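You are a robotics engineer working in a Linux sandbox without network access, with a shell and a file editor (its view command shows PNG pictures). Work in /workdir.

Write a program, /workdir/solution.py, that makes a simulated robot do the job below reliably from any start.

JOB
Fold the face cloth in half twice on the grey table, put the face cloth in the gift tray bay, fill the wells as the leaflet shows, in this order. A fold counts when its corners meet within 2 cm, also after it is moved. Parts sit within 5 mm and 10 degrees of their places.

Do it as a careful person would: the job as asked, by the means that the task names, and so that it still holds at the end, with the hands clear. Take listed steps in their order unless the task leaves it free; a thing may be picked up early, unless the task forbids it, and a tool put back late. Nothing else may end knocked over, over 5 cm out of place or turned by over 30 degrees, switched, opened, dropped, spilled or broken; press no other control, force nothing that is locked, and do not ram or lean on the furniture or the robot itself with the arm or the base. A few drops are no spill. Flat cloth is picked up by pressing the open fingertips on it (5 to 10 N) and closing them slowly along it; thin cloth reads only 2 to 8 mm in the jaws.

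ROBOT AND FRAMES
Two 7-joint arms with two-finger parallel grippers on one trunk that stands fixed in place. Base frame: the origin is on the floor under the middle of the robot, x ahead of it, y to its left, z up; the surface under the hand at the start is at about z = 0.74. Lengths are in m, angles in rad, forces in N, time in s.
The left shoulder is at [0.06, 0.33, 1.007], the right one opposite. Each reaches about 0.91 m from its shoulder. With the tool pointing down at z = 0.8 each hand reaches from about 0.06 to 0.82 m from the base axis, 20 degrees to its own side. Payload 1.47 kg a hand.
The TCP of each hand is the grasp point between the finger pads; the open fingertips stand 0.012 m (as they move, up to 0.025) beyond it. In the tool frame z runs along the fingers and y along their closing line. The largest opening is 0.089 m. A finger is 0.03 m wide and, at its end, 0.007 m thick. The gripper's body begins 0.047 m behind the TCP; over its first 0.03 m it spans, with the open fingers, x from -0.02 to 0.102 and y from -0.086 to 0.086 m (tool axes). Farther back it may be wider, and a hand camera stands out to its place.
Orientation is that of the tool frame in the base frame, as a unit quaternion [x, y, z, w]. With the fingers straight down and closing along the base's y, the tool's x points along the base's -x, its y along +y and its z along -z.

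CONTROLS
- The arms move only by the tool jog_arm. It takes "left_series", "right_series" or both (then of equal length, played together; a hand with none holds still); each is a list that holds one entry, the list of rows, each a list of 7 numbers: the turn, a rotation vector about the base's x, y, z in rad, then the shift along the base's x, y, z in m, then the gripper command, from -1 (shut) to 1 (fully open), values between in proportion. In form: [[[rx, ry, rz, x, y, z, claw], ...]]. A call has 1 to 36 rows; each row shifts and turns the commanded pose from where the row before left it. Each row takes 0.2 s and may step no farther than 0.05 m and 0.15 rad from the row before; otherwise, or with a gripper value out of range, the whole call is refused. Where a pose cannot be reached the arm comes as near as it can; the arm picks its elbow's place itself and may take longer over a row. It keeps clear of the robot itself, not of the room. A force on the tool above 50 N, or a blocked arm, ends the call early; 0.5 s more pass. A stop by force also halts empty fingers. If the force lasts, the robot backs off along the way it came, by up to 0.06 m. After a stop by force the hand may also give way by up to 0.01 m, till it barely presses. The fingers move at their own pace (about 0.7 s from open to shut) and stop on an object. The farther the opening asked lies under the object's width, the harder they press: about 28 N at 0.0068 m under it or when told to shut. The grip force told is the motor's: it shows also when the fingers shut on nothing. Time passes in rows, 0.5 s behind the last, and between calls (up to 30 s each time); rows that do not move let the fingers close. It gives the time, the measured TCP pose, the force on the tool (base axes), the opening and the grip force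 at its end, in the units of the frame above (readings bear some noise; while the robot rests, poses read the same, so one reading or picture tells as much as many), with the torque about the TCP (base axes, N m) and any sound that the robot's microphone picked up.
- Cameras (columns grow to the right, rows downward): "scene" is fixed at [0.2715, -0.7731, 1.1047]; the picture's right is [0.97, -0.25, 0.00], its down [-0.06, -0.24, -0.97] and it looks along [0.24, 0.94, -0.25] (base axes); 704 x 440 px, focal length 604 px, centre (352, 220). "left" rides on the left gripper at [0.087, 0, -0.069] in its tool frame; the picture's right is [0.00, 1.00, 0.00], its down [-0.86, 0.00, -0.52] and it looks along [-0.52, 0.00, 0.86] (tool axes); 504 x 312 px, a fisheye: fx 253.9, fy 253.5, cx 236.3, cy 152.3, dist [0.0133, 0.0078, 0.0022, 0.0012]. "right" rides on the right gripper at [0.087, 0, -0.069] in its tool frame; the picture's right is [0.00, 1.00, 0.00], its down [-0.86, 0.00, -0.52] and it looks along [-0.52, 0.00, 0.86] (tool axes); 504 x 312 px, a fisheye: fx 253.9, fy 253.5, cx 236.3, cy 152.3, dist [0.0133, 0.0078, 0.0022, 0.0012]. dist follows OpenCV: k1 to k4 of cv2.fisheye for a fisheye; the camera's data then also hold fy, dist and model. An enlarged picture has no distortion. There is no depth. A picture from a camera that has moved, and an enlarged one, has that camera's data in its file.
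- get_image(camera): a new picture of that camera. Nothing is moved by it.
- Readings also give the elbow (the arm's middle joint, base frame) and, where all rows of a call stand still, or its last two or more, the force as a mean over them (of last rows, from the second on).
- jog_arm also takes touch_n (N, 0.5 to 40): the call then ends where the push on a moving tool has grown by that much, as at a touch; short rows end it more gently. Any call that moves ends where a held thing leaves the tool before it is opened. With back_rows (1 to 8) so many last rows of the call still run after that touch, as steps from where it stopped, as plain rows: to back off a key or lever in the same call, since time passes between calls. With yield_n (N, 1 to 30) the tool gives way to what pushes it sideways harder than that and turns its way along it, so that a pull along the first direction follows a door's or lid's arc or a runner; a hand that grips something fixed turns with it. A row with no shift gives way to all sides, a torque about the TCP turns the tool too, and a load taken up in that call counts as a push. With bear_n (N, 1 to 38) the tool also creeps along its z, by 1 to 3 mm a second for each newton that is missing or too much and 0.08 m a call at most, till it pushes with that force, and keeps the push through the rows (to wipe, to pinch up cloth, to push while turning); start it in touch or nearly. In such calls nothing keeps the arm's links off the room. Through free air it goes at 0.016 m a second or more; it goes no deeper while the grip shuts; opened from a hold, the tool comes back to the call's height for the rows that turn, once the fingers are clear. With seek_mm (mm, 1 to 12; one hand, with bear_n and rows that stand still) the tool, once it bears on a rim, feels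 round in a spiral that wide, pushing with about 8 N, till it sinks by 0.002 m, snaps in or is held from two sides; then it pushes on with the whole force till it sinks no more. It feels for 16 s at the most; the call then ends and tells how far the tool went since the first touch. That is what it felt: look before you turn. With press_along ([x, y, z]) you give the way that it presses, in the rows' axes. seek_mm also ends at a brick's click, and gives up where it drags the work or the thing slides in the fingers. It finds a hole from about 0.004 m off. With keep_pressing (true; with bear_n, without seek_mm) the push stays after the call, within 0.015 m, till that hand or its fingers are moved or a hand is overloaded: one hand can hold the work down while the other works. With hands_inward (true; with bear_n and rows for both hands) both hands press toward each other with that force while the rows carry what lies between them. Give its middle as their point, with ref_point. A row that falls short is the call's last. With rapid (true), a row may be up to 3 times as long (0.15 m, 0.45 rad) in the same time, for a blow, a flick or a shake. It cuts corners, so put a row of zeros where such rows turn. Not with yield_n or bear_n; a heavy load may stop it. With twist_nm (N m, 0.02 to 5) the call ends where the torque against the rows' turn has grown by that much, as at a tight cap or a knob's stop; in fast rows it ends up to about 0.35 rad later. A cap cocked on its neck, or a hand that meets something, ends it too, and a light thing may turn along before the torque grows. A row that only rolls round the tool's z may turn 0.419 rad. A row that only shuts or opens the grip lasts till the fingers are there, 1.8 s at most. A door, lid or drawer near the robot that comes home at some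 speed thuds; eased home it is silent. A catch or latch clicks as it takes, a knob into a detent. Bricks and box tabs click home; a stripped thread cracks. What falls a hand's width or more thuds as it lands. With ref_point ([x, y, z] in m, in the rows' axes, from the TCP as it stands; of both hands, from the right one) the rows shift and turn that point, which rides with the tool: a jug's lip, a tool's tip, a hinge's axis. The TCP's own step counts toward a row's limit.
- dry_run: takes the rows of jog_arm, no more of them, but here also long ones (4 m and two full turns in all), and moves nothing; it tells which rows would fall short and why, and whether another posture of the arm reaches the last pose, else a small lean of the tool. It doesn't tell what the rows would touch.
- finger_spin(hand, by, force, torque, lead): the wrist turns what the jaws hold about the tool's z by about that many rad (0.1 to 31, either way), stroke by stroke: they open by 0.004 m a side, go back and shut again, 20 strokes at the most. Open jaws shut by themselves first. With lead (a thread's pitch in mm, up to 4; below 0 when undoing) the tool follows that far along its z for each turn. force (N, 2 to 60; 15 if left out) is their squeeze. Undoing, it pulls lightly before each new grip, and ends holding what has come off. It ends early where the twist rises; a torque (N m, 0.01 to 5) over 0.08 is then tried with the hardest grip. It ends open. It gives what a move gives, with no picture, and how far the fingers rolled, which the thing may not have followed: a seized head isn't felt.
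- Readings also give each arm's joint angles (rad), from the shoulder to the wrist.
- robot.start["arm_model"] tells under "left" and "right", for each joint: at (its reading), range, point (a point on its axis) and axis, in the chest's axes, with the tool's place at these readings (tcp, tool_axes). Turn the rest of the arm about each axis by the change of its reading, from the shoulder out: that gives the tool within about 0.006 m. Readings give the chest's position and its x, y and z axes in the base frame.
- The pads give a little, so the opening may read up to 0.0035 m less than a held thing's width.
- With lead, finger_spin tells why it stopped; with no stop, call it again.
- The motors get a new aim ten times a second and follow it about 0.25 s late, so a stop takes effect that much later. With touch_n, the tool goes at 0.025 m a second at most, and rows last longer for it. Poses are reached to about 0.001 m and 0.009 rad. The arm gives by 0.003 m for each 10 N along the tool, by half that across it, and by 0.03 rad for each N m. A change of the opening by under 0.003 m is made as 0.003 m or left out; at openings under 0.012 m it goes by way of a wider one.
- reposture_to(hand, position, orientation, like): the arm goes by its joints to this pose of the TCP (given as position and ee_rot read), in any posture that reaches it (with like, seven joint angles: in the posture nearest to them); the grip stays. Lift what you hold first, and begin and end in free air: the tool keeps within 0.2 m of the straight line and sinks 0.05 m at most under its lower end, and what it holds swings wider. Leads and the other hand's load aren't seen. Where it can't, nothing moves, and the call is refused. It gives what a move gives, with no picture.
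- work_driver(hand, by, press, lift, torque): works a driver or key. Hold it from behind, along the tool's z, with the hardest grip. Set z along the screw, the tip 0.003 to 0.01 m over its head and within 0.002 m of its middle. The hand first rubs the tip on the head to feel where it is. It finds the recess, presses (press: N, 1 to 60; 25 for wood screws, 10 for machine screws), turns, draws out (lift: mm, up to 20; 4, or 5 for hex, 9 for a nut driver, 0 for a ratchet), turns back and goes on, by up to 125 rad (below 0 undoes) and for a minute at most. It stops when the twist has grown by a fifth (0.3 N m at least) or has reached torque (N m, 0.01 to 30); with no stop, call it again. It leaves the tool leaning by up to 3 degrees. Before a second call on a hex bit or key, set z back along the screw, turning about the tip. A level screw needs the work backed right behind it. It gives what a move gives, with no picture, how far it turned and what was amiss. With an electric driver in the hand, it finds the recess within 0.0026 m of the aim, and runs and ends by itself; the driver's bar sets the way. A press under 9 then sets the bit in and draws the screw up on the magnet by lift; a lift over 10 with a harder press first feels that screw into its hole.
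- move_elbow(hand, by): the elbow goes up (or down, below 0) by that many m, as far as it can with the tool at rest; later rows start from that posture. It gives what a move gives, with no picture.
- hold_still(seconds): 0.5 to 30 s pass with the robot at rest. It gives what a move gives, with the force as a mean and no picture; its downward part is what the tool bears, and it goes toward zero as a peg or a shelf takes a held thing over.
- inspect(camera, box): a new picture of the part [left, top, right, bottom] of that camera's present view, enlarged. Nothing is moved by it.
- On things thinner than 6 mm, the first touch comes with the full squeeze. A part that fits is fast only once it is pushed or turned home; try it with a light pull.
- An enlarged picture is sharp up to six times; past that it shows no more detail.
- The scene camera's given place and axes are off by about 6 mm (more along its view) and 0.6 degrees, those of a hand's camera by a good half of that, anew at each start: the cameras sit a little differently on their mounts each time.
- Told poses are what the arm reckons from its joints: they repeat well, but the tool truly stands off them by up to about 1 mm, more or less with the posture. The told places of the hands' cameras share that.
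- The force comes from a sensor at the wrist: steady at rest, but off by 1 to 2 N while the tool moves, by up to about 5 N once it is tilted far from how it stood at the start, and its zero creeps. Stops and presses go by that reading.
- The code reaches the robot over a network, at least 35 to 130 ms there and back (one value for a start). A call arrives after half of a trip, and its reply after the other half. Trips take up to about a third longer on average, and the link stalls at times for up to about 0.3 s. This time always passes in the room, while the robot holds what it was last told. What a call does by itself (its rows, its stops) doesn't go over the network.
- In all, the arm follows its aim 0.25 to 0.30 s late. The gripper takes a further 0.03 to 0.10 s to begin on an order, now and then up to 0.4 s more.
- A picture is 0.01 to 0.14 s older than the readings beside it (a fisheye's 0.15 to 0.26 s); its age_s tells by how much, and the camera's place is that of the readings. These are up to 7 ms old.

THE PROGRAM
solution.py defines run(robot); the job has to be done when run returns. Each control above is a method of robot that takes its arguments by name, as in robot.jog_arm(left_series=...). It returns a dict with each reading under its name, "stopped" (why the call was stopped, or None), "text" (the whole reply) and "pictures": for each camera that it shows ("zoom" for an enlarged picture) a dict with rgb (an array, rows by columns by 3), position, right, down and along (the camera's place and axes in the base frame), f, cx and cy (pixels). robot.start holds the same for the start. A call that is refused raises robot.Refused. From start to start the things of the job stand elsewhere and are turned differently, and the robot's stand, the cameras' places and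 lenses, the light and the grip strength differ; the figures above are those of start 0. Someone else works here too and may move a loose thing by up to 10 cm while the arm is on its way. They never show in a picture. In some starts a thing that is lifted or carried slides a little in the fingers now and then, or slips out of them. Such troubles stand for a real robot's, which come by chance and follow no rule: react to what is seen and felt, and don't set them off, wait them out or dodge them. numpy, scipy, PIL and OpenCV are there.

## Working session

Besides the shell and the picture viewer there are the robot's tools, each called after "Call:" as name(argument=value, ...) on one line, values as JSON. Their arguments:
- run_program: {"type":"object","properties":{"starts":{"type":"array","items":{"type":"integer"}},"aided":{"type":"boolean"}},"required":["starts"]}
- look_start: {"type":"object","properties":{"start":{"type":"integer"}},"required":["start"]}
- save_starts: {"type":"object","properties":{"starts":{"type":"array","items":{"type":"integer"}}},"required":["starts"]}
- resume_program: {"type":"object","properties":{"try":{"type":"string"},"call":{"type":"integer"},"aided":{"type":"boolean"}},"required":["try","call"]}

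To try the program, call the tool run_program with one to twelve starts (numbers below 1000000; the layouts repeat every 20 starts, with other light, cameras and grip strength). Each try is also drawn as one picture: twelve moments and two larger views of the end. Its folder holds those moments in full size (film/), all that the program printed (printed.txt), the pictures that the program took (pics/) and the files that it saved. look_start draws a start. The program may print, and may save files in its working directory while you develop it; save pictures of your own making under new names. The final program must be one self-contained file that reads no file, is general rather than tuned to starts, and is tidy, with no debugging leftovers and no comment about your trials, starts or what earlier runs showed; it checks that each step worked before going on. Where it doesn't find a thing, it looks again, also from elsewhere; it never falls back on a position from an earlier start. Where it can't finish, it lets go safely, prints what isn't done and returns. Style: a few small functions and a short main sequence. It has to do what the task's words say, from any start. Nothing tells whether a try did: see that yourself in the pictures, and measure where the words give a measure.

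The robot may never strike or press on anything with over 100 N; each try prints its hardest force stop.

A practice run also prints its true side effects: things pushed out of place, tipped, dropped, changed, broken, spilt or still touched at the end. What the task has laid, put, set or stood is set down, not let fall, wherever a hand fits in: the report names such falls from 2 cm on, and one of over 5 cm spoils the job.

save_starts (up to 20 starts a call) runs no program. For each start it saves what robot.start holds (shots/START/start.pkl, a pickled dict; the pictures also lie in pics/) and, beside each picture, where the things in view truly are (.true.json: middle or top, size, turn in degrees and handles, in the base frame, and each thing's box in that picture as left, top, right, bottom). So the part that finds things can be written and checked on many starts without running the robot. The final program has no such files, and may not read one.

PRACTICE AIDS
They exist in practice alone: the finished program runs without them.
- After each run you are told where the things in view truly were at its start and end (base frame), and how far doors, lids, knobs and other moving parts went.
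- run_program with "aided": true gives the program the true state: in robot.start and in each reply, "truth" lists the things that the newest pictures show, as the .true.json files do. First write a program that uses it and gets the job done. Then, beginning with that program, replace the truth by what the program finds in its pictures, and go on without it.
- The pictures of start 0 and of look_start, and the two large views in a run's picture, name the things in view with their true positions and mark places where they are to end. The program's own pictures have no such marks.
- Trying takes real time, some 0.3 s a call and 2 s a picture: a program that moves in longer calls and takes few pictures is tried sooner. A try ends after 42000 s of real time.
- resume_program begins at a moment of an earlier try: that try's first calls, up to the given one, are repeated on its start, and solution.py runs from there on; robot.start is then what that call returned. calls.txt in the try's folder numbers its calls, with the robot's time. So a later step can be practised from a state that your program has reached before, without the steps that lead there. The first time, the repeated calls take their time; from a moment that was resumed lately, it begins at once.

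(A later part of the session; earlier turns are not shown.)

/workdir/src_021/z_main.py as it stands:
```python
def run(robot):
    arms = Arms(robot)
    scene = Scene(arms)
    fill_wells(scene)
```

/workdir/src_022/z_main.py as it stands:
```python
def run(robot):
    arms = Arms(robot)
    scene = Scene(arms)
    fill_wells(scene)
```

View /workdir/v/b.png

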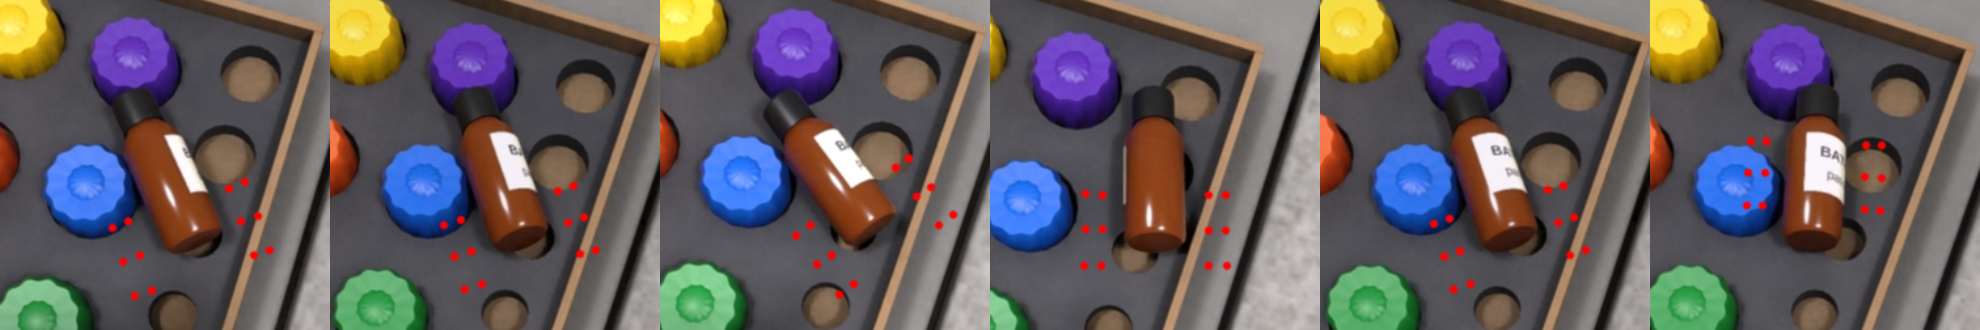

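```bash
cd /workdir && ls && wc -l src/*.py && cat src/z_main.py && cat dev.py
```

```text
__pycache__
build.sh
calib013.pkl
dev.py
final_048.py
j048.py
judge.py
lg.sh
lib.py
m3.py
mont.py
old_carry.txt
pics
plain.py
pp.py
prog.py
runs
see.py
shots
snaps.py
solution.py
src
src_021
src_022
src_023
src_024
src_026
src_028
src_030
src_031
src_032
src_036
src_048
start0
sub.py
t1.py
t10.py
t11.py
t12.py
t13.py
t14.py
t15.py
t16.py
t17.py
t18.py
t19.py
t2.py
t20.py
t21.py
t22.py
t3.py
t4.py
t5.py
t6.py
t7.py
t71.py
t72.py
t73.py
t74.py
t75.py
t76.py
t77.py
t78.py
t79.py
t8.py
t80.py
t81.py
t82.py
t8h.py
t9.py
tops.py
tsee.py
v
views.py
viz.py
  156 src/a_head.py
  116 src/b_arms.py
  128 src/c_see.py
  195 src/d_scene.py
  251 src/e_parts.py
  297 src/e_stray.py
  456 src/f_cloth.py
   59 src/z_main.py
 1658 total


# ---------------------------------------------------------------- the job

PATIENCE = 2400  # s; after that no more is spent on mishaps


def let_go_safely(arms):
    """Lowers what the hands hold till it rests, opens them and lifts them clear."""
    for hand in SHOULDER:
        if arms.asked[hand] == 0:
            arms.move({hand: [Via(at_height(arms.pose(hand)[0][:2], TABLE + 0.035))]}, touch_n=3)
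            release(arms, [hand], max(0.04, arms.width(hand) + 0.01))
    for hand in SHOULDER:
        tcp, _ = arms.pose(hand)
        arms.move({hand: [Via(at_height(tcp[:2], max(tcp[2], TABLE + 0.2)))]})
    for hand, rest in REST.items():
        arms.move({hand: [arms.halfway(hand, rest), rest]})
        if not arms.arrived(hand, rest):
            with suppress(Trouble):
                arms.reposture(hand, rest)


def attempt(arms, step, *arguments):
    """Runs a step. If it runs into trouble of any kind, says so, lets go safely and gives None."""
    try:
        return step(*arguments)
    except Exception as trouble:
        print(f"{step.__name__}: {trouble}")
        let_go_safely(arms)
        return None


def fill_wells(scene):
    """Fills the wells in the leaflet's order, tidying up after each mishap, and checks them all at the end."""
    failures = dict.fromkeys(WELLS, 0)
    for _ in range(3):
        for well in WELLS:
            while well not in scene.filled and failures[well] < 5 and not attempt(scene.arms, fill, scene, well):
                failures[well] += 1
                if scene.arms.now["time"] < PATIENCE:
                    attempt(scene.arms, tidy_up, scene)
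        attempt(scene.arms, scene.note_wells)
        if len(scene.filled) == len(WELLS):
            return


def run(robot):
    arms = Arms(robot)
    scene = attempt(arms, Scene, arms) or attempt(arms, Scene, arms)
    if scene is None:
        return print("Not done: nothing was begun, as the table could not be surveyed.")
    if not any(attempt(arms, cloth_into_bay, scene) for _ in range(2)):
        print("Not done: the face cloth does not lie folded in the bay.")
    fill_wells(scene)
    for well in WELLS:
        if well not in scene.filled:
            print(f"Not done: a well lacks its part ({well.kind}).")
    let_go_safely(arms)
"""logging wrappers for development"""
import os,time,pickle,functools,numpy as np
np.set_printoptions(suppress=True,linewidth=200,precision=4)
def log(*a):
    with open('log.txt','a') as f: print(*a,file=f)
def start_no(): return int(os.getcwd().split('start')[-1].split('_')[0])
class Cap(BaseException): pass
class Spy:
    def __init__(s,r): s._r=r; s.start=r.start; s.Refused=r.Refused; s.t=0; s.n=0; s.truth=r.start.get('truth'); s.known={}; s.shots=[]; s.cap=1200
    def true(s,name): return [t for t in s.truth or [] if name in t['name']]
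    def __getattr__(s,n):
        def f(**k):
            if s.t>s.cap: raise Cap()
            t=time.time(); r=getattr(s._r,n)(**k); s.t=r.get('time',s.t); s.n+=1
            if 'truth' in r and r['pictures']: s.truth=r['truth']
            keep=[l for l in r['text'].split('\n') if not any(x in l for x in('chest','elbow','joint','torque','ee_rot')) or 'reach' in l or 'stop' in l]
            with open('texts.txt','a') as g: print(s.n,n,'real %.1f'%(time.time()-t),{a:(len(b[0]) if 'series' in a else b) for a,b in k.items()},' | '.join(keep),file=g)
            for l in r['text'].split('\n'):
                if 'out of reach' in l: log('   !!',s.n,l[:170])
            return r
        return f
def fmt(x):
    if isinstance(x,np.ndarray): return str(np.round(x,4)) if x.size<13 else 'arr'
    if isinstance(x,(tuple,list)): return '('+','.join(fmt(y) for y in x[:12])+')'
    if isinstance(x,float): return '%.4f'%x
    if isinstance(x,dict): return 'dict'
    return str(x) if isinstance(x,(str,int,bool,np.bool_,type(None))) else '.'
def trace(P,spy,names,args=True):
    for n in names.split():
        def w(f,n=n):
            @functools.wraps(f)
            def g(*a,**k):
                r=f(*a,**k); log('%d t=%.1f'%(spy.n,spy.t),n,fmt([x for x in a if fmt(x) not in('.','dict')]) if args else '','->',fmt(r)); return r
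            return g
        setattr(P,n,w(getattr(P,n)))
def keep_pictures(P,spy):
    f=P.Arms.picture
    def g(self,hand,point,radius):
        p=f(self,hand,point,radius); q=dict(p,rgb=np.clip(p['rgb'],0,400).astype(np.float16),point=np.array(point))
        pickle.dump((q,spy.truth,{k:v for k,v in self.now.items() if k not in('pictures','truth','text')}),open('pic_%03d.pkl'%spy.n,'wb')); return p
    P.Arms.picture=g
def cloth_truth(spy):
    t=spy.true('face cloth'); return np.array(t[0]['own_corners']) if t else None
def cstr(spy,O):
    c=cloth_truth(spy)
    if c is None: return 'none'
    c=np.rint((c-[*O,.74])*1000).astype(int); t=spy.true('face cloth')[0]
    d=c[:,None]-c[None]; sp=np.linalg.norm(d[...,:2],axis=2).max()
    if sp<90:
        m=np.rint(c[:,:2].mean(0)).astype(int)
        return 'at %d,%d: '%tuple(m)+' '.join('%d,%d,%d'%tuple(q-[*m,0]) for q in c)+' SPREAD %d/%d open %.2f top %d'%(sp,np.linalg.norm(d,axis=2).max(),t['lies_open'],(t['top_z']-.74)*1000)
    return ' '.join('%d,%d,%d'%tuple(q) for q in c)+' open %.2f top %d'%(t['lies_open'],(t['top_z']-.74)*1000)
def watch_cloth(P,spy):
    """truth of the corners at each picture, and a scene picture after each move with cloth in a hand"""
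    import cv2
    O=np.array([t for t in spy.start['truth'] if t['name']=='grey table'][0]['top'][:2]); spy.O=O; spy.on=False; spy.both=False
    f=P.Arms.picture
    def g(self,hand,point,radius):
        p=f(self,hand,point,radius)
        if spy.on: log('   pic',spy.n,hand,cstr(spy,O))
        return p
    P.Arms.picture=g
    m=P.Arms.move
    def h(self,ways,*a,**k):
        r=m(self,ways,*a,**k)
        if spy.on and any(self.asked[x]==0 for x in ways) and (len(ways)==1 or spy.both):
            w=' '.join('%s w%.1f tip%s'%(x[0],self.width(x)*1000,np.rint((self.pose(x)[0]+self.pose(x)[1][:,2]*.0245-[*O,.74])*1000).astype(int)) for x in ways)
            zoom(P,spy,self.pose(list(ways)[0])[0])
            log('   mv',spy.n,'t%.1f'%spy.t,w,'|',cstr(spy,O),'STOP' if r else '')
        return r
    P.Arms.move=h
def watch_parts(P,spy):
    """true place of the held part against the program's idea, just before it goes in"""
    f=P.insert
    def g(arms,shape,foot,xy,turn):
        spy.get_image(camera='right'); b=P.foot_place(arms,foot)
        c=[t for t in spy.truth if any(k in t['name'] for k in('guest','vial','balm'))]
        if c:
            t=min(c,key=lambda t:np.linalg.norm(np.array(t['centre'])-b-[0,0,.02]))
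            held='%s w%.1f %s tilt %d'%(kind_of(t['name']),arms.width('right')*1000,np.round((np.array(t['centre'])-[0,0,t['size'][2]/2]-b)*1000,1),t['tilt'])
        else: held='?'
        if spy.miss: xy=xy+spy.miss(); held+=' MISS'
        t0=spy.t; r=f(arms,shape,foot,xy,turn); log('   %d'%spy.n,held,'insert %s took %.1f foot z %.1f'%(r,spy.t-t0,(P.foot_place(arms,foot)[2]-.744)*1000)); return r
    spy.miss=None
    P.insert=g

def zoom(P,spy,p,half=0.13):
    import cv2
    c=spy.start['pictures']['scene']; c=dict(c,axes=P.camera_axes(c),position=np.array(c['position']))
    p=np.array([p[0],p[1],(p[2]+.74)/2]); uv=P.pixels(c,p); h=c['f']*half/np.linalg.norm(p-c['position'])
    H,W=c['rgb'].shape[:2]; box=np.clip([uv[0]-h,uv[1]-.75*h,uv[0]+h,uv[1]+.75*h],0,[W,H,W,H])
    try: im=spy.inspect(camera='scene',box=[int(v) for v in box])['pictures']['zoom']['rgb']
    except Exception: im=spy.get_image(camera='scene')['pictures']['scene']['rgb']
    cv2.imwrite('sc_%03d.jpg'%spy.n,im[:,:,::-1])

def kind_of(n): return 'vial' if 'vial' in n else 'balm' if 'balm' in n else n.split()[0] if 'guest' in n else None
def nearest(spy,kind,xy):
    c=[t for t in spy.truth or [] if kind_of(t['name'])==kind]
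    return min(c,key=lambda t:np.linalg.norm(np.array(t['centre'][:2])-xy[:2])) if c else None
def sstr(P,spy,s):
    if s is None: return 'None'
    t=nearest(spy,s.kind,s.middle)
    out='%s at %s tilt %d head %d'%(s.kind,np.rint((s.middle-[0,0,.74])*1000).astype(int),np.degrees(np.arccos(np.clip(s.axis[2],-1,1))),P.heading(s.axis))
    return out+(' | true tilt %d yaw %d err %s'%(t['tilt'],t['yaw'],np.rint((s.middle-t['centre'])*1000).astype(int)) if t else ' | no truth')
def watch_strays(P,spy):
    def wrap(n,show):
        f=getattr(P,n)
        @functools.wraps(f)
        def g(*a,**k):
            n0=spy.n; r=f(*a,**k); log('%d-%d t=%.0f %s'%(n0,spy.n,spy.t,n),show(r,*a)); return r
        setattr(P,n,g)
    def fit(r,sc,kind,near):
        pickle.dump((kind,near,sc.standing()),open('fit_%03d.pkl'%spy.n,'wb')); return '%.2f '%r[1]+sstr(P,spy,r[0])
    wrap('sight_stray',fit)
    wrap('settled',lambda r,*a:sstr(P,spy,r))
    wrap('move_aside',lambda r,sc,s,c,*pl:'%s %s'%(fmt(r),'TURN' if pl else 'free'))
    wrap('grip',lambda r,arms,*a:'%s w%.1f %s'%(fmt(r),arms.width('right')*1000,P.facing_and_lean(arms.pose('right')[1]).round()))
    wrap('tip_over',lambda r,sc,s,f:'facing %d'%f)
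    wrap('set_down',lambda r,sc,k,*a:'%s %s %s'%(k,r,fmt(sc.parts[-1].at) if r else ''))
    wrap('tidy_up',lambda r,sc:'filled %d missing %s'%(len(sc.filled),sc.missing()))
    wrap('fill',lambda r,sc,w:'%s %s'%(w.kind,r))
    fo=P.follow
    def follow(scene,shape,foot,way):
        t0=spy.t; r=fo(scene,shape,foot,way); arms=scene.arms; b=P.foot_place(arms,foot)
        if not r:
            log('LOST',spy.n,'h%d'%(shape.height*1000),'after %.1f of %d rows'%(spy.t-t0,len(way)),'at',np.rint((b-[*spy.O,.74])*1000).astype(int),'w%.1f'%(arms.width('right')*1000),str(arms.now['stopped'])[:70])
            spy.hold_still(seconds=1); spy.get_image(camera='right')
        elif spy.held: spy.get_image(camera='right')
        c=[t for t in spy.truth or [] if kind_of(t['name']) and abs(t['size'][2]-shape.height)<.001]
        if c and (spy.held or not r):
            t=min(c,key=lambda t:np.linalg.norm(np.array(t['centre'])-b-[0,0,shape.height/2])); e=(np.array(t['centre'])-[0,0,shape.height/2]-b)*1000
            if not r or abs(e).max()>2.5 or t['tilt']>2: log('   part',kind_of(t['name']),np.rint(e).astype(int),'tilt',t['tilt'])
        return r
    P.follow=follow; spy.held=False
    P.print=lambda *a:log('PRINT',spy.n,*a)
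    init=P.Scene.__init__
    def start(self,arms): spy.scene=self; init(self,arms)
    P.Scene.__init__=start
    f=P.Scene.note_wells
    def note_wells(self):
        b=set(self.filled); f(self); a=set(self.filled); spy.scene=self
        if a!=b: log('%d note_wells lost %s gained %s'%(spy.n,[w.kind for w in b-a],[w.kind for w in a-b]))
    P.Scene.note_wells=note_wells
    r=P.Arms.reposture
    def rp(self,hand,via): log('REPOSTURE',spy.n,hand); r(self,hand,via)
    P.Arms.reposture=rp
def report(P,spy):
    spy.cap=1e9; spy.scene.note_tray()
    tr=[t for t in spy.truth or [] if t['name']=='gift tray']
    if not tr: return log('no tray in view')
    a=tr[0]['yaw']-90; a=(a+90)%180-90; tray=np.r_[np.array(tr[0]['centre'][:2])-.0715*P.toward(a+90),a]; out=[]
    for w in P.WELLS:
        xy=P.on_tray(tray,w.at); t=nearest(spy,w.kind,xy)
        out.append('%s %s'%(w.kind[:3],'?' if t is None else '%d/%d/%d'%(P.dist(t['centre'][:2],xy)*1000,t['foot_top_z'][0]*1000-744,t['tilt'])+('/y%d'%((t['yaw']-a+15)%30-15) if w.shape is P.SOAP else '')))
    log('END t=%.0f'%spy.t,' '.join(out))
def induce(P,spy,s,soaps=2,tall=3):
    """practice only: let some parts fall on their way"""
    rng=np.random.default_rng(s); todo=set([*rng.choice(6,soaps,False),*6+rng.choice(5,tall,False)]); fill,follow=P.fill,P.follow; on=[False]
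    @functools.wraps(fill)
    def f(scene,well):
        i=P.WELLS.index(well); on[0]=i in todo; todo.discard(i)
        try: return fill(scene,well)
        finally: on[0]=False
    def g(scene,shape,foot,way):
        if not on[0]: return follow(scene,shape,foot,way)
        on[0]=False; k=int(rng.integers(2,len(way)+1)); gap=shape.width+.014
        if k>=len(way)-1: way=way+[way[-1]._replace(tcp=way[-1].tcp+P.at_height(rng.normal(0,.005,2),0)),P.Via(),P.Via(opening=gap),P.Via()]
        else: way=way[:k]+[way[k]._replace(opening=gap),way[k+1]]
        scene.arms.move({'right':way},step=.03); scene.lost=P.foot_place(scene.arms,foot)[:2]; log('DROP',spy.n,k,fmt(P.foot_place(scene.arms,foot))); return False
    P.fill,P.follow=f,g
def resumed(P,spy):
    """Arms for a resumed try"""
    st=dict(spy.hold_still(seconds=.5)); st['pictures']={h:spy.get_image(camera=h)['pictures'][h] for h in('left','right','scene')}; spy.start=st
    return P.Arms(spy)
```

```bash
cd /workdir && cat src/f_cloth.py
```

```text
# ---------------------------------------------------------------- seeing the cloth

SIDE = 0.275
Corner = namedtuple("Corner", "at inward index doubt")
Cloth = namedtuple("Cloth", "outline middle along length width folds ragged")


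def is_yellow(rgb, card):
    """The cloth's yellow. Glare washes it out, so pale yellow counts too, except where it may be the tray's card."""
    red, green, blue = np.moveaxis(np.nan_to_num(rgb), 2, 0)
    strong = np.where(card, green - blue > 0.26 * (green + 10), red - blue > np.where(green > 238, 30, 0.28 * (red + 10)))
    return strong & (green - blue > 0.62 * (red - blue)) & (green - blue < 1.5 * (red - blue))


def cloth_outline(picture, near, within, z=TABLE + 0.004, tray=None):
    """The outline of the largest yellow patch: anticlockwise, a point for each mm. None if there is no large one."""
    xy = grid(near, within)
    yellow = is_yellow(colours(picture, xy, z), tray is not None and off_tray(tray, xy) < 0.012)
    mask = cv2.morphologyEx(yellow.astype(np.uint8), cv2.MORPH_CLOSE, np.ones((3, 3)))
    contour = max(cv2.findContours(mask, cv2.RETR_EXTERNAL, cv2.CHAIN_APPROX_NONE)[0], key=cv2.contourArea, default=None)
    if contour is None or cv2.contourArea(contour) < 3000:
        return None
    line = gaussian_filter1d(xy[contour[:, 0, 1], contour[:, 0, 0]], 1.5, axis=0, mode="wrap")
    line = line[::int(np.sign(cross(line, np.roll(line, -1, 0)).sum()))]
    length = np.cumsum(dist(line, np.roll(line, 1, 0)))
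    return np.transpose([np.interp(np.arange(0, length[-1], MM), length, c, period=length[-1]) for c in line.T])


def straight(points):
    """Middle, direction and roughness of a run of points."""
    middle = points.mean(0)
    _, spread, axes = np.linalg.svd(points - middle, full_matrices=False)
    return middle, axes[0] * np.sign(axes[0] @ (points[-1] - points[0])), spread[1] / np.sqrt(len(points))


def find_corners(outline):
    """The corners of an outline. The cloth's own are sharp and square with straight sides: they leave little doubt."""
    def opening(u, v):
        return np.degrees(np.arctan2(cross(u, v), (u * v).sum(-1))) % 360

    angles = opening(np.roll(outline, -18, 0) - outline, np.roll(outline, 18, 0) - outline)
    corners = []
    for index in np.flatnonzero((angles < 135) & (-angles == maximum_filter1d(-angles, 31, mode="wrap"))):
        (p, u, rough_u), (q, v, rough_v) = (straight(outline[(index + way * np.arange(6, 45)) % len(outline)]) for way in (1, -1))
        if 25 < opening(u, v) < 150:
            tip = p + u * cross(q - p, v) / cross(u, v)
            blunt = dist(outline, tip).min()
            doubt = abs(opening(u, v) - 90) / 15 + blunt / 0.004 + max(rough_u, rough_v) / MM
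            corners.append(Corner(tip if blunt < 0.006 else outline[index], heading(u + v), index, doubt))
    return corners


def corner_near(outline, xy, within):
    corners = [c for c in find_corners(outline) if dist(c.at, xy) < within] if outline is not None else []
    return min(corners, key=lambda c: c.doubt, default=None)


def askew(right, left):
    """By how much each of two corners is turned from lying square to the line between them."""
    angle = heading(left.at - right.at)
    return {"right": wrap(right.inward - angle - 45), "left": wrap(left.inward - angle - 135)}


def corner_pair(outline):
    """Two of the cloth's own corners with their whole edge lying open, the cloth to the left of it; or None."""
    corners = [c for c in find_corners(outline) if c.doubt < 2.6]
    pairs = []
    for a, b in permutations(corners, 2):
        length, angle = (b.index - a.index) % len(outline) * MM, heading(b.at - a.at)
        if 0.7 * SIDE < length < 1.15 * SIDE and dist(a.at, b.at) > 0.6 * SIDE and max(map(abs, askew(a, b).values())) < 55:
            pairs.append((a.doubt + b.doubt + abs(wrap(angle - 80)) / 45 + abs(length - SIDE) / 0.04, a, b))
    return min(pairs, key=lambda pair: pair[0])[1:] if pairs else None


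def inner_edge(picture, outline):
    """How far inside its outline the cloth shows the dark edge of a layer."""
    xy = grid(outline.mean(0), 0.18)
    light = np.nan_to_num(colours(picture, xy, TABLE + 0.015))[..., :2].mean(2)
    dark = light < 0.94 * cv2.morphologyEx(light, cv2.MORPH_CLOSE, np.ones((9, 9))) - 1
    inside = cv2.fillPoly(np.zeros(dark.shape, np.uint8), [np.rint((outline - xy[0, 0]) / MM).astype(np.int32)[:, ::-1]], 1)
    return np.sort(cv2.distanceTransform(inside, cv2.DIST_L2, 3) * dark, axis=None)[-25] * MM


def as_cloth(picture, outline, along):
    """The rectangle that the cloth fits, its length about `along` if it is square, and how often it is folded."""
    steps = np.roll(outline, -10, 0) - outline
    angle = np.degrees(np.angle(np.sum((steps[:, 0] + 1j * steps[:, 1]) ** 4))) / 4
    angle += 90 * np.round(wrap(along - angle) / 90)
    axes = toward(np.array([angle, angle + 90]))
    low, high = np.percentile(outline @ axes.T, [6, 94], axis=0)
    length, width = high - low
    if width > 1.5 * length:
        return as_cloth(picture, outline, (angle + 90) % 180)
    filled = cross(outline, np.roll(outline, -1, 0)).sum() / 2 / np.prod(np.ptp(outline @ axes.T, axis=0))
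    fits = [filled > 0.85 and abs(length - SIDE / folds) < 0.022 and abs(width - SIDE / 2) < 0.018 for folds in (1, 2)]
    return Cloth(outline, (low + high) / 2 @ axes, angle, length, width, int(np.dot(fits, (1, 2))), inner_edge(picture, outline) > 0.028)


def look_at_cloth(scene, near, along):
    """The cloth as seen from straight above. It is looked for round `near`, then further afield."""
    scene.arms.asked["left"] = OPEN
    for spot in (near, (0.5, 0.4), (0.55, 0.1), (0.65, 0.3), (0.5, -0.1)):
        for _ in range(3):
            picture = scene.arms.look("left", at_height(spot, TABLE), outward("left", spot) / 2, 0.42, 0.28, 25, 5)
            outline = cloth_outline(picture, spot, 0.27, TABLE + 0.01, scene.tray)
            if outline is None:
                break
            if abs(outline - spot).max() < 0.23:
                scene.note_cloth(outline)
                return as_cloth(picture, outline, along)
            spot = (outline.min(0) + outline.max(0)) / 2
    raise Trouble("the face cloth was not found")


# ---------------------------------------------------------------- folding the cloth

CORNER_INSET, CORNER_GAP, HELD_SIDE = 0.02, 0.04, 0.238
CORNER_LEAN = {"left": 0, "right": 30}
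# Where a held corner is let go, from the one below it: how far back, how much more per degree that it lay askew, how far inward.
CORNER_GOAL = {"left": (0.024, 0.00025, 0.010), "right": (0.0275, -0.0006, 0.023)}
END_GRIP, END_GAP = -0.1135, 0.044  # from the strip's middle
END_GOAL = (0.0515, 0.0025)  # where the held end is let go: how far short of the one below it, and how far toward the far side
BRINK = 0.036  # how far from the table's edge the folded cloth's middle lies when its open side juts out


def pinch(arms, hand, xy, turn, gap, force=7, top=0.012):
    """Presses the open fingertips on the cloth and closes them along it. Tells whether cloth is in the jaws."""
    arms.move({hand: [fingers_at(xy, top + 0.03, turn, gap), fingers_at(xy, top, turn, gap), Via()]})
    arms.move({hand: [fingers_at(xy, -0.01, turn, gap)]}, touch_n=5)
    arms.move({hand: [Via(), Via(opening=0.0), Via()]}, bear_n=force, press_along=[0, 0, -1])
    return has_cloth(arms, hand)


def has_cloth(arms, hand):
    return arms.width(hand) > 0.0012


def release(arms, hands, gap):
    arms.move({hand: [Via(opening=gap), Via(), Via(arms.pose(hand)[0] + 0.09 * UP)] for hand in hands})


def release_toward(arms, angle, sweep=0.0):
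    """Opens the left pinch toward an angle, where the cloth ends. The rear finger stays: it would drag the cloth back."""
    stages = ((0, 0, 0.014), (0.007, 0, None), (0.014, 0, 0.029), (0.021, 0, 0.044), (0.021, 0, 0.056), (0.021, 0.005, None),
              (0.021 + sweep, 0.012, None), (0.021 + sweep, 0.08, None))
    tcp, _ = arms.pose("left")
    arms.move({"left": [Via(tcp + at_height(shift * toward(angle), rise), None, gap) for shift, rise, gap in stages]}, step=0.025)


def drag(scene, outline, about, shift, twist):
    """Slides the cloth by its leading part, so that the point `about` moves by `shift` and the rest trails flat."""
    arms, contour = scene.arms, outline.astype(np.float32)
    spots = grid(outline.mean(0), 0.15)[::5, ::5].reshape(-1, 2)
    depth = np.array([cv2.pointPolygonTest(contour, tuple(spot), True) for spot in spots])
    start = spots[((spots - about) @ unit(shift) - 3 * np.maximum(0.035 - depth, 0)).argmax()]
    end = about + shift + dist(start, about) * toward(heading(start - about) + twist)
    end[0] = max(end[0], scene.edge + 0.04)
    facing = heading(end - start) % 180 - 90
    turn = reaching("left", start, 0, facing)
    arms.travel(left=fingers_at(start, 0.12, turn, 0.05))
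    if pinch(arms, "left", start, turn, 0.05, top=0.04):
        arms.move({"left": [fingers_at(start + 0.1 * (end - start), 0.03, turn),
                            fingers_at(end, 0.025, reaching("left", end, 0, facing + twist))]}, step=0.035)
    release(arms, ["left"], 0.05)
    return outline.mean(0) + end - start


def shake_out(scene, outline, start):
    """Hangs the cloth from its likeliest corner and trails it over the table, which brings other corners to light."""
    arms, middle = scene.arms, outline.mean(0)
    tip = outline[dist(outline, middle).argmax()]
    corners = [c for c in find_corners(outline) if c.at[0] > scene.edge + 0.01 and off_tray(scene.tray, c.at) > 0.03]
    corner = min(corners + [Corner(tip, heading(middle - tip), 0, 9)], key=lambda c: c.doubt)
    xy = corner.at + CORNER_INSET * toward(corner.inward)
    turn = reaching("left", xy, 0, corner.inward % 180 - 90)
    arms.travel(left=fingers_at(xy, 0.12, turn, CORNER_GAP))
    if pinch(arms, "left", xy, turn, CORNER_GAP, top=0.03):
        stations = (((-0.03, 0), 0.36), ((-0.02, 0.1), 0.27), ((0.01, 0.22), 0.13), ((0.04, 0.33), 0.015))
        way = [fingers_at(xy, 0.05, turn), fingers_at((xy + middle) / 2, 0.25, turn)]
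        arms.move({"left": way + [fingers_at(start + shift, height, tool(-15)) for shift, height in stations]}, step=0.04)
    release(arms, ["left"], CORNER_GAP)
    return start + [0, 0.15]


def corner_turn(hand, xy, height, angle=90, lean=0):
    """How a hand stands at its end of an edge that runs at `angle`: it closes along its corner's diagonal."""
    return reaching(hand, xy, height, angle - (135 if hand == "left" else 45), max(lean, CORNER_LEAN[hand]))


def corner_hold(hand, xy, height, angle=90, lean=0, opening=None):
    return fingers_at(xy, height, corner_turn(hand, xy, height, angle, lean), opening)


def can_take(scene, right, left, askew=30):
    angle = heading(left.at - right.at)
    return (abs(wrap(angle - 85)) < askew and off_tray(scene.tray, right.at) > 0.04 and
            all(corner.at[0] > scene.edge + 0.02 and
                facing_and_lean(corner_turn(hand, corner.at + CORNER_INSET * toward(corner.inward), 0, angle))[1] < 50
                for hand, corner in (("right", right), ("left", left))))


def spreading_pair(scene, outline, start):
    """Two places by which to spread the cloth out: the ends of a long straight stretch of its far side, corners if may be."""
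    steps = np.roll(outline, -10, 0) - np.roll(outline, 10, 0)
    places = find_corners(outline) + [Corner(outline[i], heading(steps[i]) + 90, i, 4) for i in range(0, len(outline), 15)]

    def merit(pair):
        a, b = pair
        stretch = np.roll(outline, -a.index, 0)[:(b.index - a.index) % len(outline) + 1]
        bulge = abs(cross(stretch - a.at, unit(b.at - a.at))).max()
        return dist(a.at, b.at) - 4 * bulge - 0.015 * (min(a.doubt, 4) + min(b.doubt, 4)) + 0.3 * (a.at[0] + b.at[0])

    pairs = [(a, b) for a, b in permutations(places, 2) if dist(a.at, b.at) > 0.15 and start[1] - 0.045 < a.at[1] < b.at[1]]
    return next((pair for pair in sorted(pairs, key=merit, reverse=True) if can_take(scene, *pair, 55)), None)


def take_corners(arms, right, left):
    """Pinches up a corner with each hand, after a close look at it. Tells whether both are held."""
    corners, angle = {"right": right, "left": left}, heading(left.at - right.at)
    arms.travel(**{hand: corner_hold(hand, c.at, 0.14, angle, opening=CORNER_GAP) for hand, c in corners.items()})
    arms.move({hand: [corner_hold(hand, c.at + CORNER_INSET * toward(c.inward), 0.055, angle, opening=CORNER_GAP), Via()]
               for hand, c in corners.items()})
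    for hand, corner in corners.items():
        picture = arms.picture(hand, at_height(corner.at, TABLE), 0.08)
        corner = corner_near(cloth_outline(picture, corner.at, 0.1), corner.at, 0.02) or corner
        xy = corner.at + CORNER_INSET * toward(corner.inward)
        if not pinch(arms, hand, xy, corner_turn(hand, xy, 0, angle), CORNER_GAP):
            return False
    return True


def abreast(start, span, *stations, lean=0):
    """The ways of both hands, `span` apart, through stations given as (distance ahead of `start`, height)."""
    return {hand: [corner_hold(hand, start + [x, span * (hand == "left")], height, lean=lean) for x, height in stations]
            for hand in SHOULDER}


def both_hold(arms):
    return all(has_cloth(arms, hand) for hand in SHOULDER)


def hang(arms, start, span):
    """Lifts the cloth with the hands `span` apart, then pulls it taut. Gives their distance."""
    rise = abreast(start, span, (0, 0.15), (0.03, 0.29))
    if arms.move({hand: [Via(arms.pose(hand)[0] + 0.03 * UP)] + way for hand, way in rise.items()}, step=0.04) or not both_hold(arms):
        return span
    before = arms.pose("left")[0]
    arms.move({"left": [Via(before + [0, 0.33 - span, 0])]}, touch_n=2)
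    return span + arms.pose("left")[0][1] - before[1] - 0.005


def run_up(start):
    """How far ahead of `start` the hanging cloth is set down: trailing it from there unrolls its lower edge."""
    return np.clip(0.84 - dist(start, SHOULDER["right"][:2]), 0, 0.11)


def lay_flat(arms, start, span):
    """Trails the hanging cloth over the table toward the robot and lets go: its far side comes to lie open."""
    far = run_up(start)
    arms.move(abreast(start, span, (far + 0.03, 0.32), (far + 0.02, 0.24), (far - 0.06, 0.18), (-0.105, 0.14 - far), (-0.11, 0.02)), step=0.03)
    release(arms, SHOULDER, CORNER_GAP)


def first_fold(arms, start, span, skews):
    """Lays the hanging cloth's lower half on the table and the held corners on its corners. Tells whether those showed."""
    far = run_up(start)
    arms.move(abreast(start, span, (far + 0.03, 0.3), (far + 0.04, 0.25), (-0.04, 0.21), (-0.11, 0.15), (-0.185, 0.085)), step=0.03)
    arms.move(abreast(start, span, (-0.14, 0.095), (-0.11, 0.09), (-0.11, 0.09), lean=15), step=0.03)
    lower = {}
    for hand in SHOULDER:
        xy = start + [0.015, span + 0.014 if hand == "left" else -0.014]
        corner = corner_near(cloth_outline(arms.picture(hand, at_height(xy, TABLE), 0.1), xy, 0.1), xy, 0.05)
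        if corner is None or corner.at[0] < start[0] - 0.018 or not both_hold(arms):
            return False
        lower[hand] = corner.at
    if abs(dist(*lower.values()) - SIDE) > 0.025:
        return False
    angle = heading(lower["left"] - lower["right"])
    ahead, inward = toward(angle - 90), {"right": toward(angle), "left": -toward(angle)}
    goal = {hand: lower[hand] - (back + max(rate * skews[hand], 0)) * ahead + inset * inward[hand]
            for hand, (back, rate, inset) in CORNER_GOAL.items()}
    excess = max(dist(*goal.values()) - span - 0.006, 0)
    arms.move({hand: [corner_hold(hand, goal[hand] + excess / 2 * inward[hand] - back * ahead, height, angle)
                      for back, height in ((0.025, 0.06), (0.005, 0.03), (0, 0.012))] for hand in goal}, step=0.025)
    release(arms, SHOULDER, 0.018)
    return True


def open_and_fold(scene, cloth, start, tries):
    """One step toward the first fold: drags the cloth within reach, shakes or spreads it out, or folds it. Gives its new place."""
    arms, corners = scene.arms, corner_pair(cloth.outline)
    ready = corners and can_take(scene, *corners)
    twist = corners and wrap(80 - heading(corners[1].at - corners[0].at))
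    goal, right_end = start + [-0.01, -0.015], cloth.outline[cloth.outline[:, 1].argmin()]
    if corners and not ready and abs(twist) < 45 and tries % 3 < 2:
        return drag(scene, cloth.outline, corners[0].at, goal - corners[0].at, twist)
    pair = corners if ready else spreading_pair(scene, cloth.outline, start)
    if pair is None and right_end[1] > goal[1] + 0.04 and tries % 3 < 2:
        return drag(scene, cloth.outline, right_end, goal - right_end, 0)
    if pair is None or (not ready and tries % 6 == 5):
        return shake_out(scene, cloth.outline, start)
    if take_corners(arms, *pair):
        span = hang(arms, start, min(0.75 * SIDE, dist(pair[0].at, pair[1].at) - 0.01))
        if not (ready and abs(span - HELD_SIDE) < 0.018 and both_hold(arms) and first_fold(arms, start, span, askew(*pair))):
            lay_flat(arms, start, span)
    else:
        release(arms, SHOULDER, CORNER_GAP)
    arms.travel(right=REST["right"])
    return start + [-0.02, 0.12]


def left_end(arms, strip):
    """How far from the strip's first middle its left end lies now, next to the far corner. A pinch draws it in."""
    axes, expected = toward(np.array([strip.along - 90, strip.along])), strip.length / 2 - 0.017
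    corner = strip.middle + [0.04, expected - 0.01] @ axes
    outline = cloth_outline(arms.picture("left", at_height(corner, TABLE), 0.075), corner, 0.06, TABLE + 0.011)
    across, along = axes @ (outline - strip.middle).T if outline is not None else np.zeros((2, 0))
    end = along[(abs(across - 0.042) < 0.017) & (abs(along - expected) < 0.025)]
    return np.median(end) if len(end) > 20 else expected


def turn_over(arms, strip, turn):
    """Carries the pinched right end of the strip over its middle, sights the left end, and lets go on top of that."""
    def arc(end, shares):
        way = (end - END_GRIP) * toward(strip.along) + END_GOAL[1] * toward(strip.along - 90)
        return {"left": [fingers_at(strip.middle + END_GRIP * toward(strip.along) + way * (2 * s + 1 - np.cos(np.pi * s)) / 4,
                                    0.008 + 0.08 * np.sin(np.pi * s) + 0.02 * s, turn) for s in shares]}

    arms.move(arc(0.071, np.arange(1, 9) / 10), step=0.035)
    shallow = np.clip(0.0105 - arms.width("left"), 0, 0.003)
    arms.move(arc(left_end(arms, strip) - END_GOAL[0] - shallow, (0.9, 1)), step=0.035)
    release_toward(arms, strip.along, 0.035)


def second_fold(arms, strip):
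    """Pinches both layers in the middle of the strip's right end, and turns that over onto the left end."""
    start, turn = strip.middle + END_GRIP * toward(strip.along), reaching("left", strip.middle, 0.08, strip.along - 90)
    arms.travel(left=fingers_at(start, 0.1, turn, END_GAP))
    for force in (7, 9, 10):
        if pinch(arms, "left", start, turn, END_GAP + (force - 7) * 2 * MM, force) and arms.width("left") > 0.0076:
            return turn_over(arms, strip, turn)
        release_toward(arms, strip.along + 180)


def smooth(arms, square):
    """Brushes over the folded cloth toward its open side, which turns over an end that lies folded back."""
    ahead, turn = toward(square.along), reaching("left", square.middle, 0, square.along - 90)
    stations = ((-0.035, 0.1), (-0.035, 0.045), (-0.015, 0.029), (0.07, 0.027), (0.08, 0.09))
    way = [fingers_at(square.middle + shift * ahead, height, turn, 0.014) for shift, height in stations]
    arms.travel(left=way[0])
    arms.move({"left": way[1:]}, step=0.025)


def slide(arms, square, goal, facing, twist):
    """Slides the folded cloth under the open fingertips till its middle is at `goal`, and turns it by `twist`."""
    turn, there = reaching("left", square.middle, 0, facing), reaching("left", goal, 0, facing + twist)
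    arms.travel(left=fingers_at(square.middle, 0.12, turn, OPEN))
    arms.move({"left": [fingers_at(square.middle, 0.04, turn, OPEN), Via()]})
    arms.move({"left": [fingers_at(square.middle, -0.005, turn, OPEN)]}, touch_n=3)
    height = arms.pose("left")[0][2] - fingers_at(square.middle, 0, turn, OPEN).tcp[2]
    arms.move({"left": [fingers_at(goal, height, there, OPEN), Via()]}, step=0.025, swing=0.12, bear_n=3, press_along=[0, 0, -1])
    arms.move({"left": [Via(arms.pose("left")[0] + 0.07 * UP)]})


def lower_finger_at(xy, height, turn, opening=0.0):
    """The Via that puts the tip of a rolled hand's lower finger over xy, at a height above the table."""
    gap = max(opening, 0.01)
    return Via(at_height(xy, TABLE + height) + turn @ [0, gap / 2, -tip_length(gap)], turn, opening)


def take_open_side(scene, square):
    """Clamps all layers where the cloth's open side juts out over the table's edge. Tells whether they are held."""
    arms, turn = scene.arms, tool(90, 0, 60)
    xy = np.array([scene.edge - 0.006, (square.middle + toward(square.along) * square.length / 2)[1]])
    arms.travel(left=fingers_at(xy - [0.02, 0], 0.14, tool(90), 0.075))
    way = [lower_finger_at(xy - [back, 0], height, turn, 0.075) for back, height in ((0.05, 0.04), (0.05, -0.03), (0, -0.03), (0, -0.006))]
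    if not arms.move({"left": way}, step=0.03) and arms.arrived("left", way[-1]):
        arms.move({"left": [lower_finger_at(xy, -0.003, turn, gap) for gap in (0.06, 0.045, 0.03, 0.015, 0, 0, 0)]})
        if arms.width("left") > 0.009:
            return True
    arms.move({"left": [way[-1], *way[1::-1], fingers_at(xy, 0.14, tool(90), 0.075)]}, step=0.03)
    return False


def lay_in_bay(scene):
    """Lifts the clamped cloth off the table and lays it in the bay, its fold first."""
    arms, here = scene.arms, scene.arms.pose("left")[0][:2]

    def over_bay(along, height, roll):
        xy = on_tray(scene.tray, np.add(BAY_MIDDLE, (0, along)))
        return within_reach("left", lower_finger_at(xy, height, tool(scene.tray[2], 0, roll)), at_height(xy, TABLE + height))

    way = [lower_finger_at(here + [ahead, 0], height, tool(90, 0, roll))
           for ahead, height, roll in ((0.025, 0.04, 50), (0.055, 0.095, 35), (0.1, 0.15, 20))]
    way += [over_bay(*station) for station in ((0.22, 0.15, 20), (-0.055, 0.145, 25), (-0.055, 0.145, 25))]
    if not arms.move({"left": way}, step=0.03) and has_cloth(arms, "left"):
        stations = ((-0.055, 0.115, 28), (-0.03, 0.095, 37), (0.005, 0.065, 46), (0.031, 0.04, 50), (0.036, 0.028, 50))
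        arms.move({"left": [over_bay(*station) for station in stations] + [Via()]}, step=0.025)
    tcp, turn = arms.pose("left")
    free = tcp + 0.013 * turn[:, 1]
    arms.move({"left": [Via(free, None, 0.036), Via(), Via(free - 0.05 * turn[:, 2]), Via(free - 0.06 * turn[:, 2] + 0.06 * UP)]}, step=0.02)


def make_room(scene, start):
    """Accounts for all parts, drawing the cloth aside if one may be under it, and clears them off the folding place."""
    cloth = look_at_cloth(scene, start + [0.06, 0.04], 90)
    if scene.missing():
        scene.arms.travel(left=REST["left"])
        scene.note_parts(scene.overview() + scene.all_round(scene.tray[:2] + [-0.18, 0.28]))
    if scene.missing():
        scene.arms.travel(right=REST["right"])
        scene.lost = cloth.middle
        cloth = look_at_cloth(scene, drag(scene, cloth.outline, cloth.middle, np.array([-0.14, 0.1]), 20), 90)
    scene.arms.travel(left=REST["left"])
    if scene.missing():
        attempt(scene.arms, tidy_up, scene)
    for _ in range(4):
        if not attempt(scene.arms, clear_away, scene, lambda xy, shape: start[1] - (0.06 if shape is SOAP else 0.12) - xy[..., 1]):
            attempt(scene.arms, tidy_up, scene)
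    scene.arms.travel(right=REST["right"]._replace(opening=OPEN))
    return cloth.middle


def cloth_into_bay(scene):
    """Looks at the cloth and takes the step that is due, till it lies folded twice in the middle of the bay."""
    arms = scene.arms
    start = np.array([scene.edge + 0.145, scene.tray[1] + 0.355])
    near, along, smoothed, tries = make_room(scene, start), 90, False, 0
    for _ in range(24):
        cloth = look_at_cloth(scene, near, along)
        near, along, bay = cloth.middle, cloth.along, on_tray(scene.tray, BAY_MIDDLE)
        brink = np.array([scene.edge + BRINK, min(0.58, start[1] + 0.39)])
        if cloth.folds == 2 and cloth.ragged and not smoothed:
            smooth(arms, cloth)
        elif cloth.folds == 0 or cloth.ragged:
            near, along, tries = open_and_fold(scene, cloth, start, tries), 90, tries + 1
        elif cloth.folds == 1:
            second_fold(arms, cloth)
        elif dist(near, bay) < 0.014:
            arms.travel(left=REST["left"])
            return True
        elif dist(near, bay) < 0.06:
            slide(arms, cloth, bay, (along + 45) % 90 - 45, (scene.tray[2] - along + 45) % 90 - 45)
        elif abs(near[0] - brink[0]) > 0.005 or abs(near[1] - brink[1]) > 0.03 or abs(wrap(along - 180)) > 8:
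            slide(arms, cloth, brink, along % 360 - 180, 180 - along % 360)
            near, along = brink, 180
        else:
            scene.note_tray()
            arms.travel(right=REST["right"])
            if take_open_side(scene, cloth):
                lay_in_bay(scene)
                near, along = on_tray(scene.tray, BAY_MIDDLE), scene.tray[2] + 90
        smoothed = cloth.ragged
    raise Trouble("the face cloth would not fold")
```

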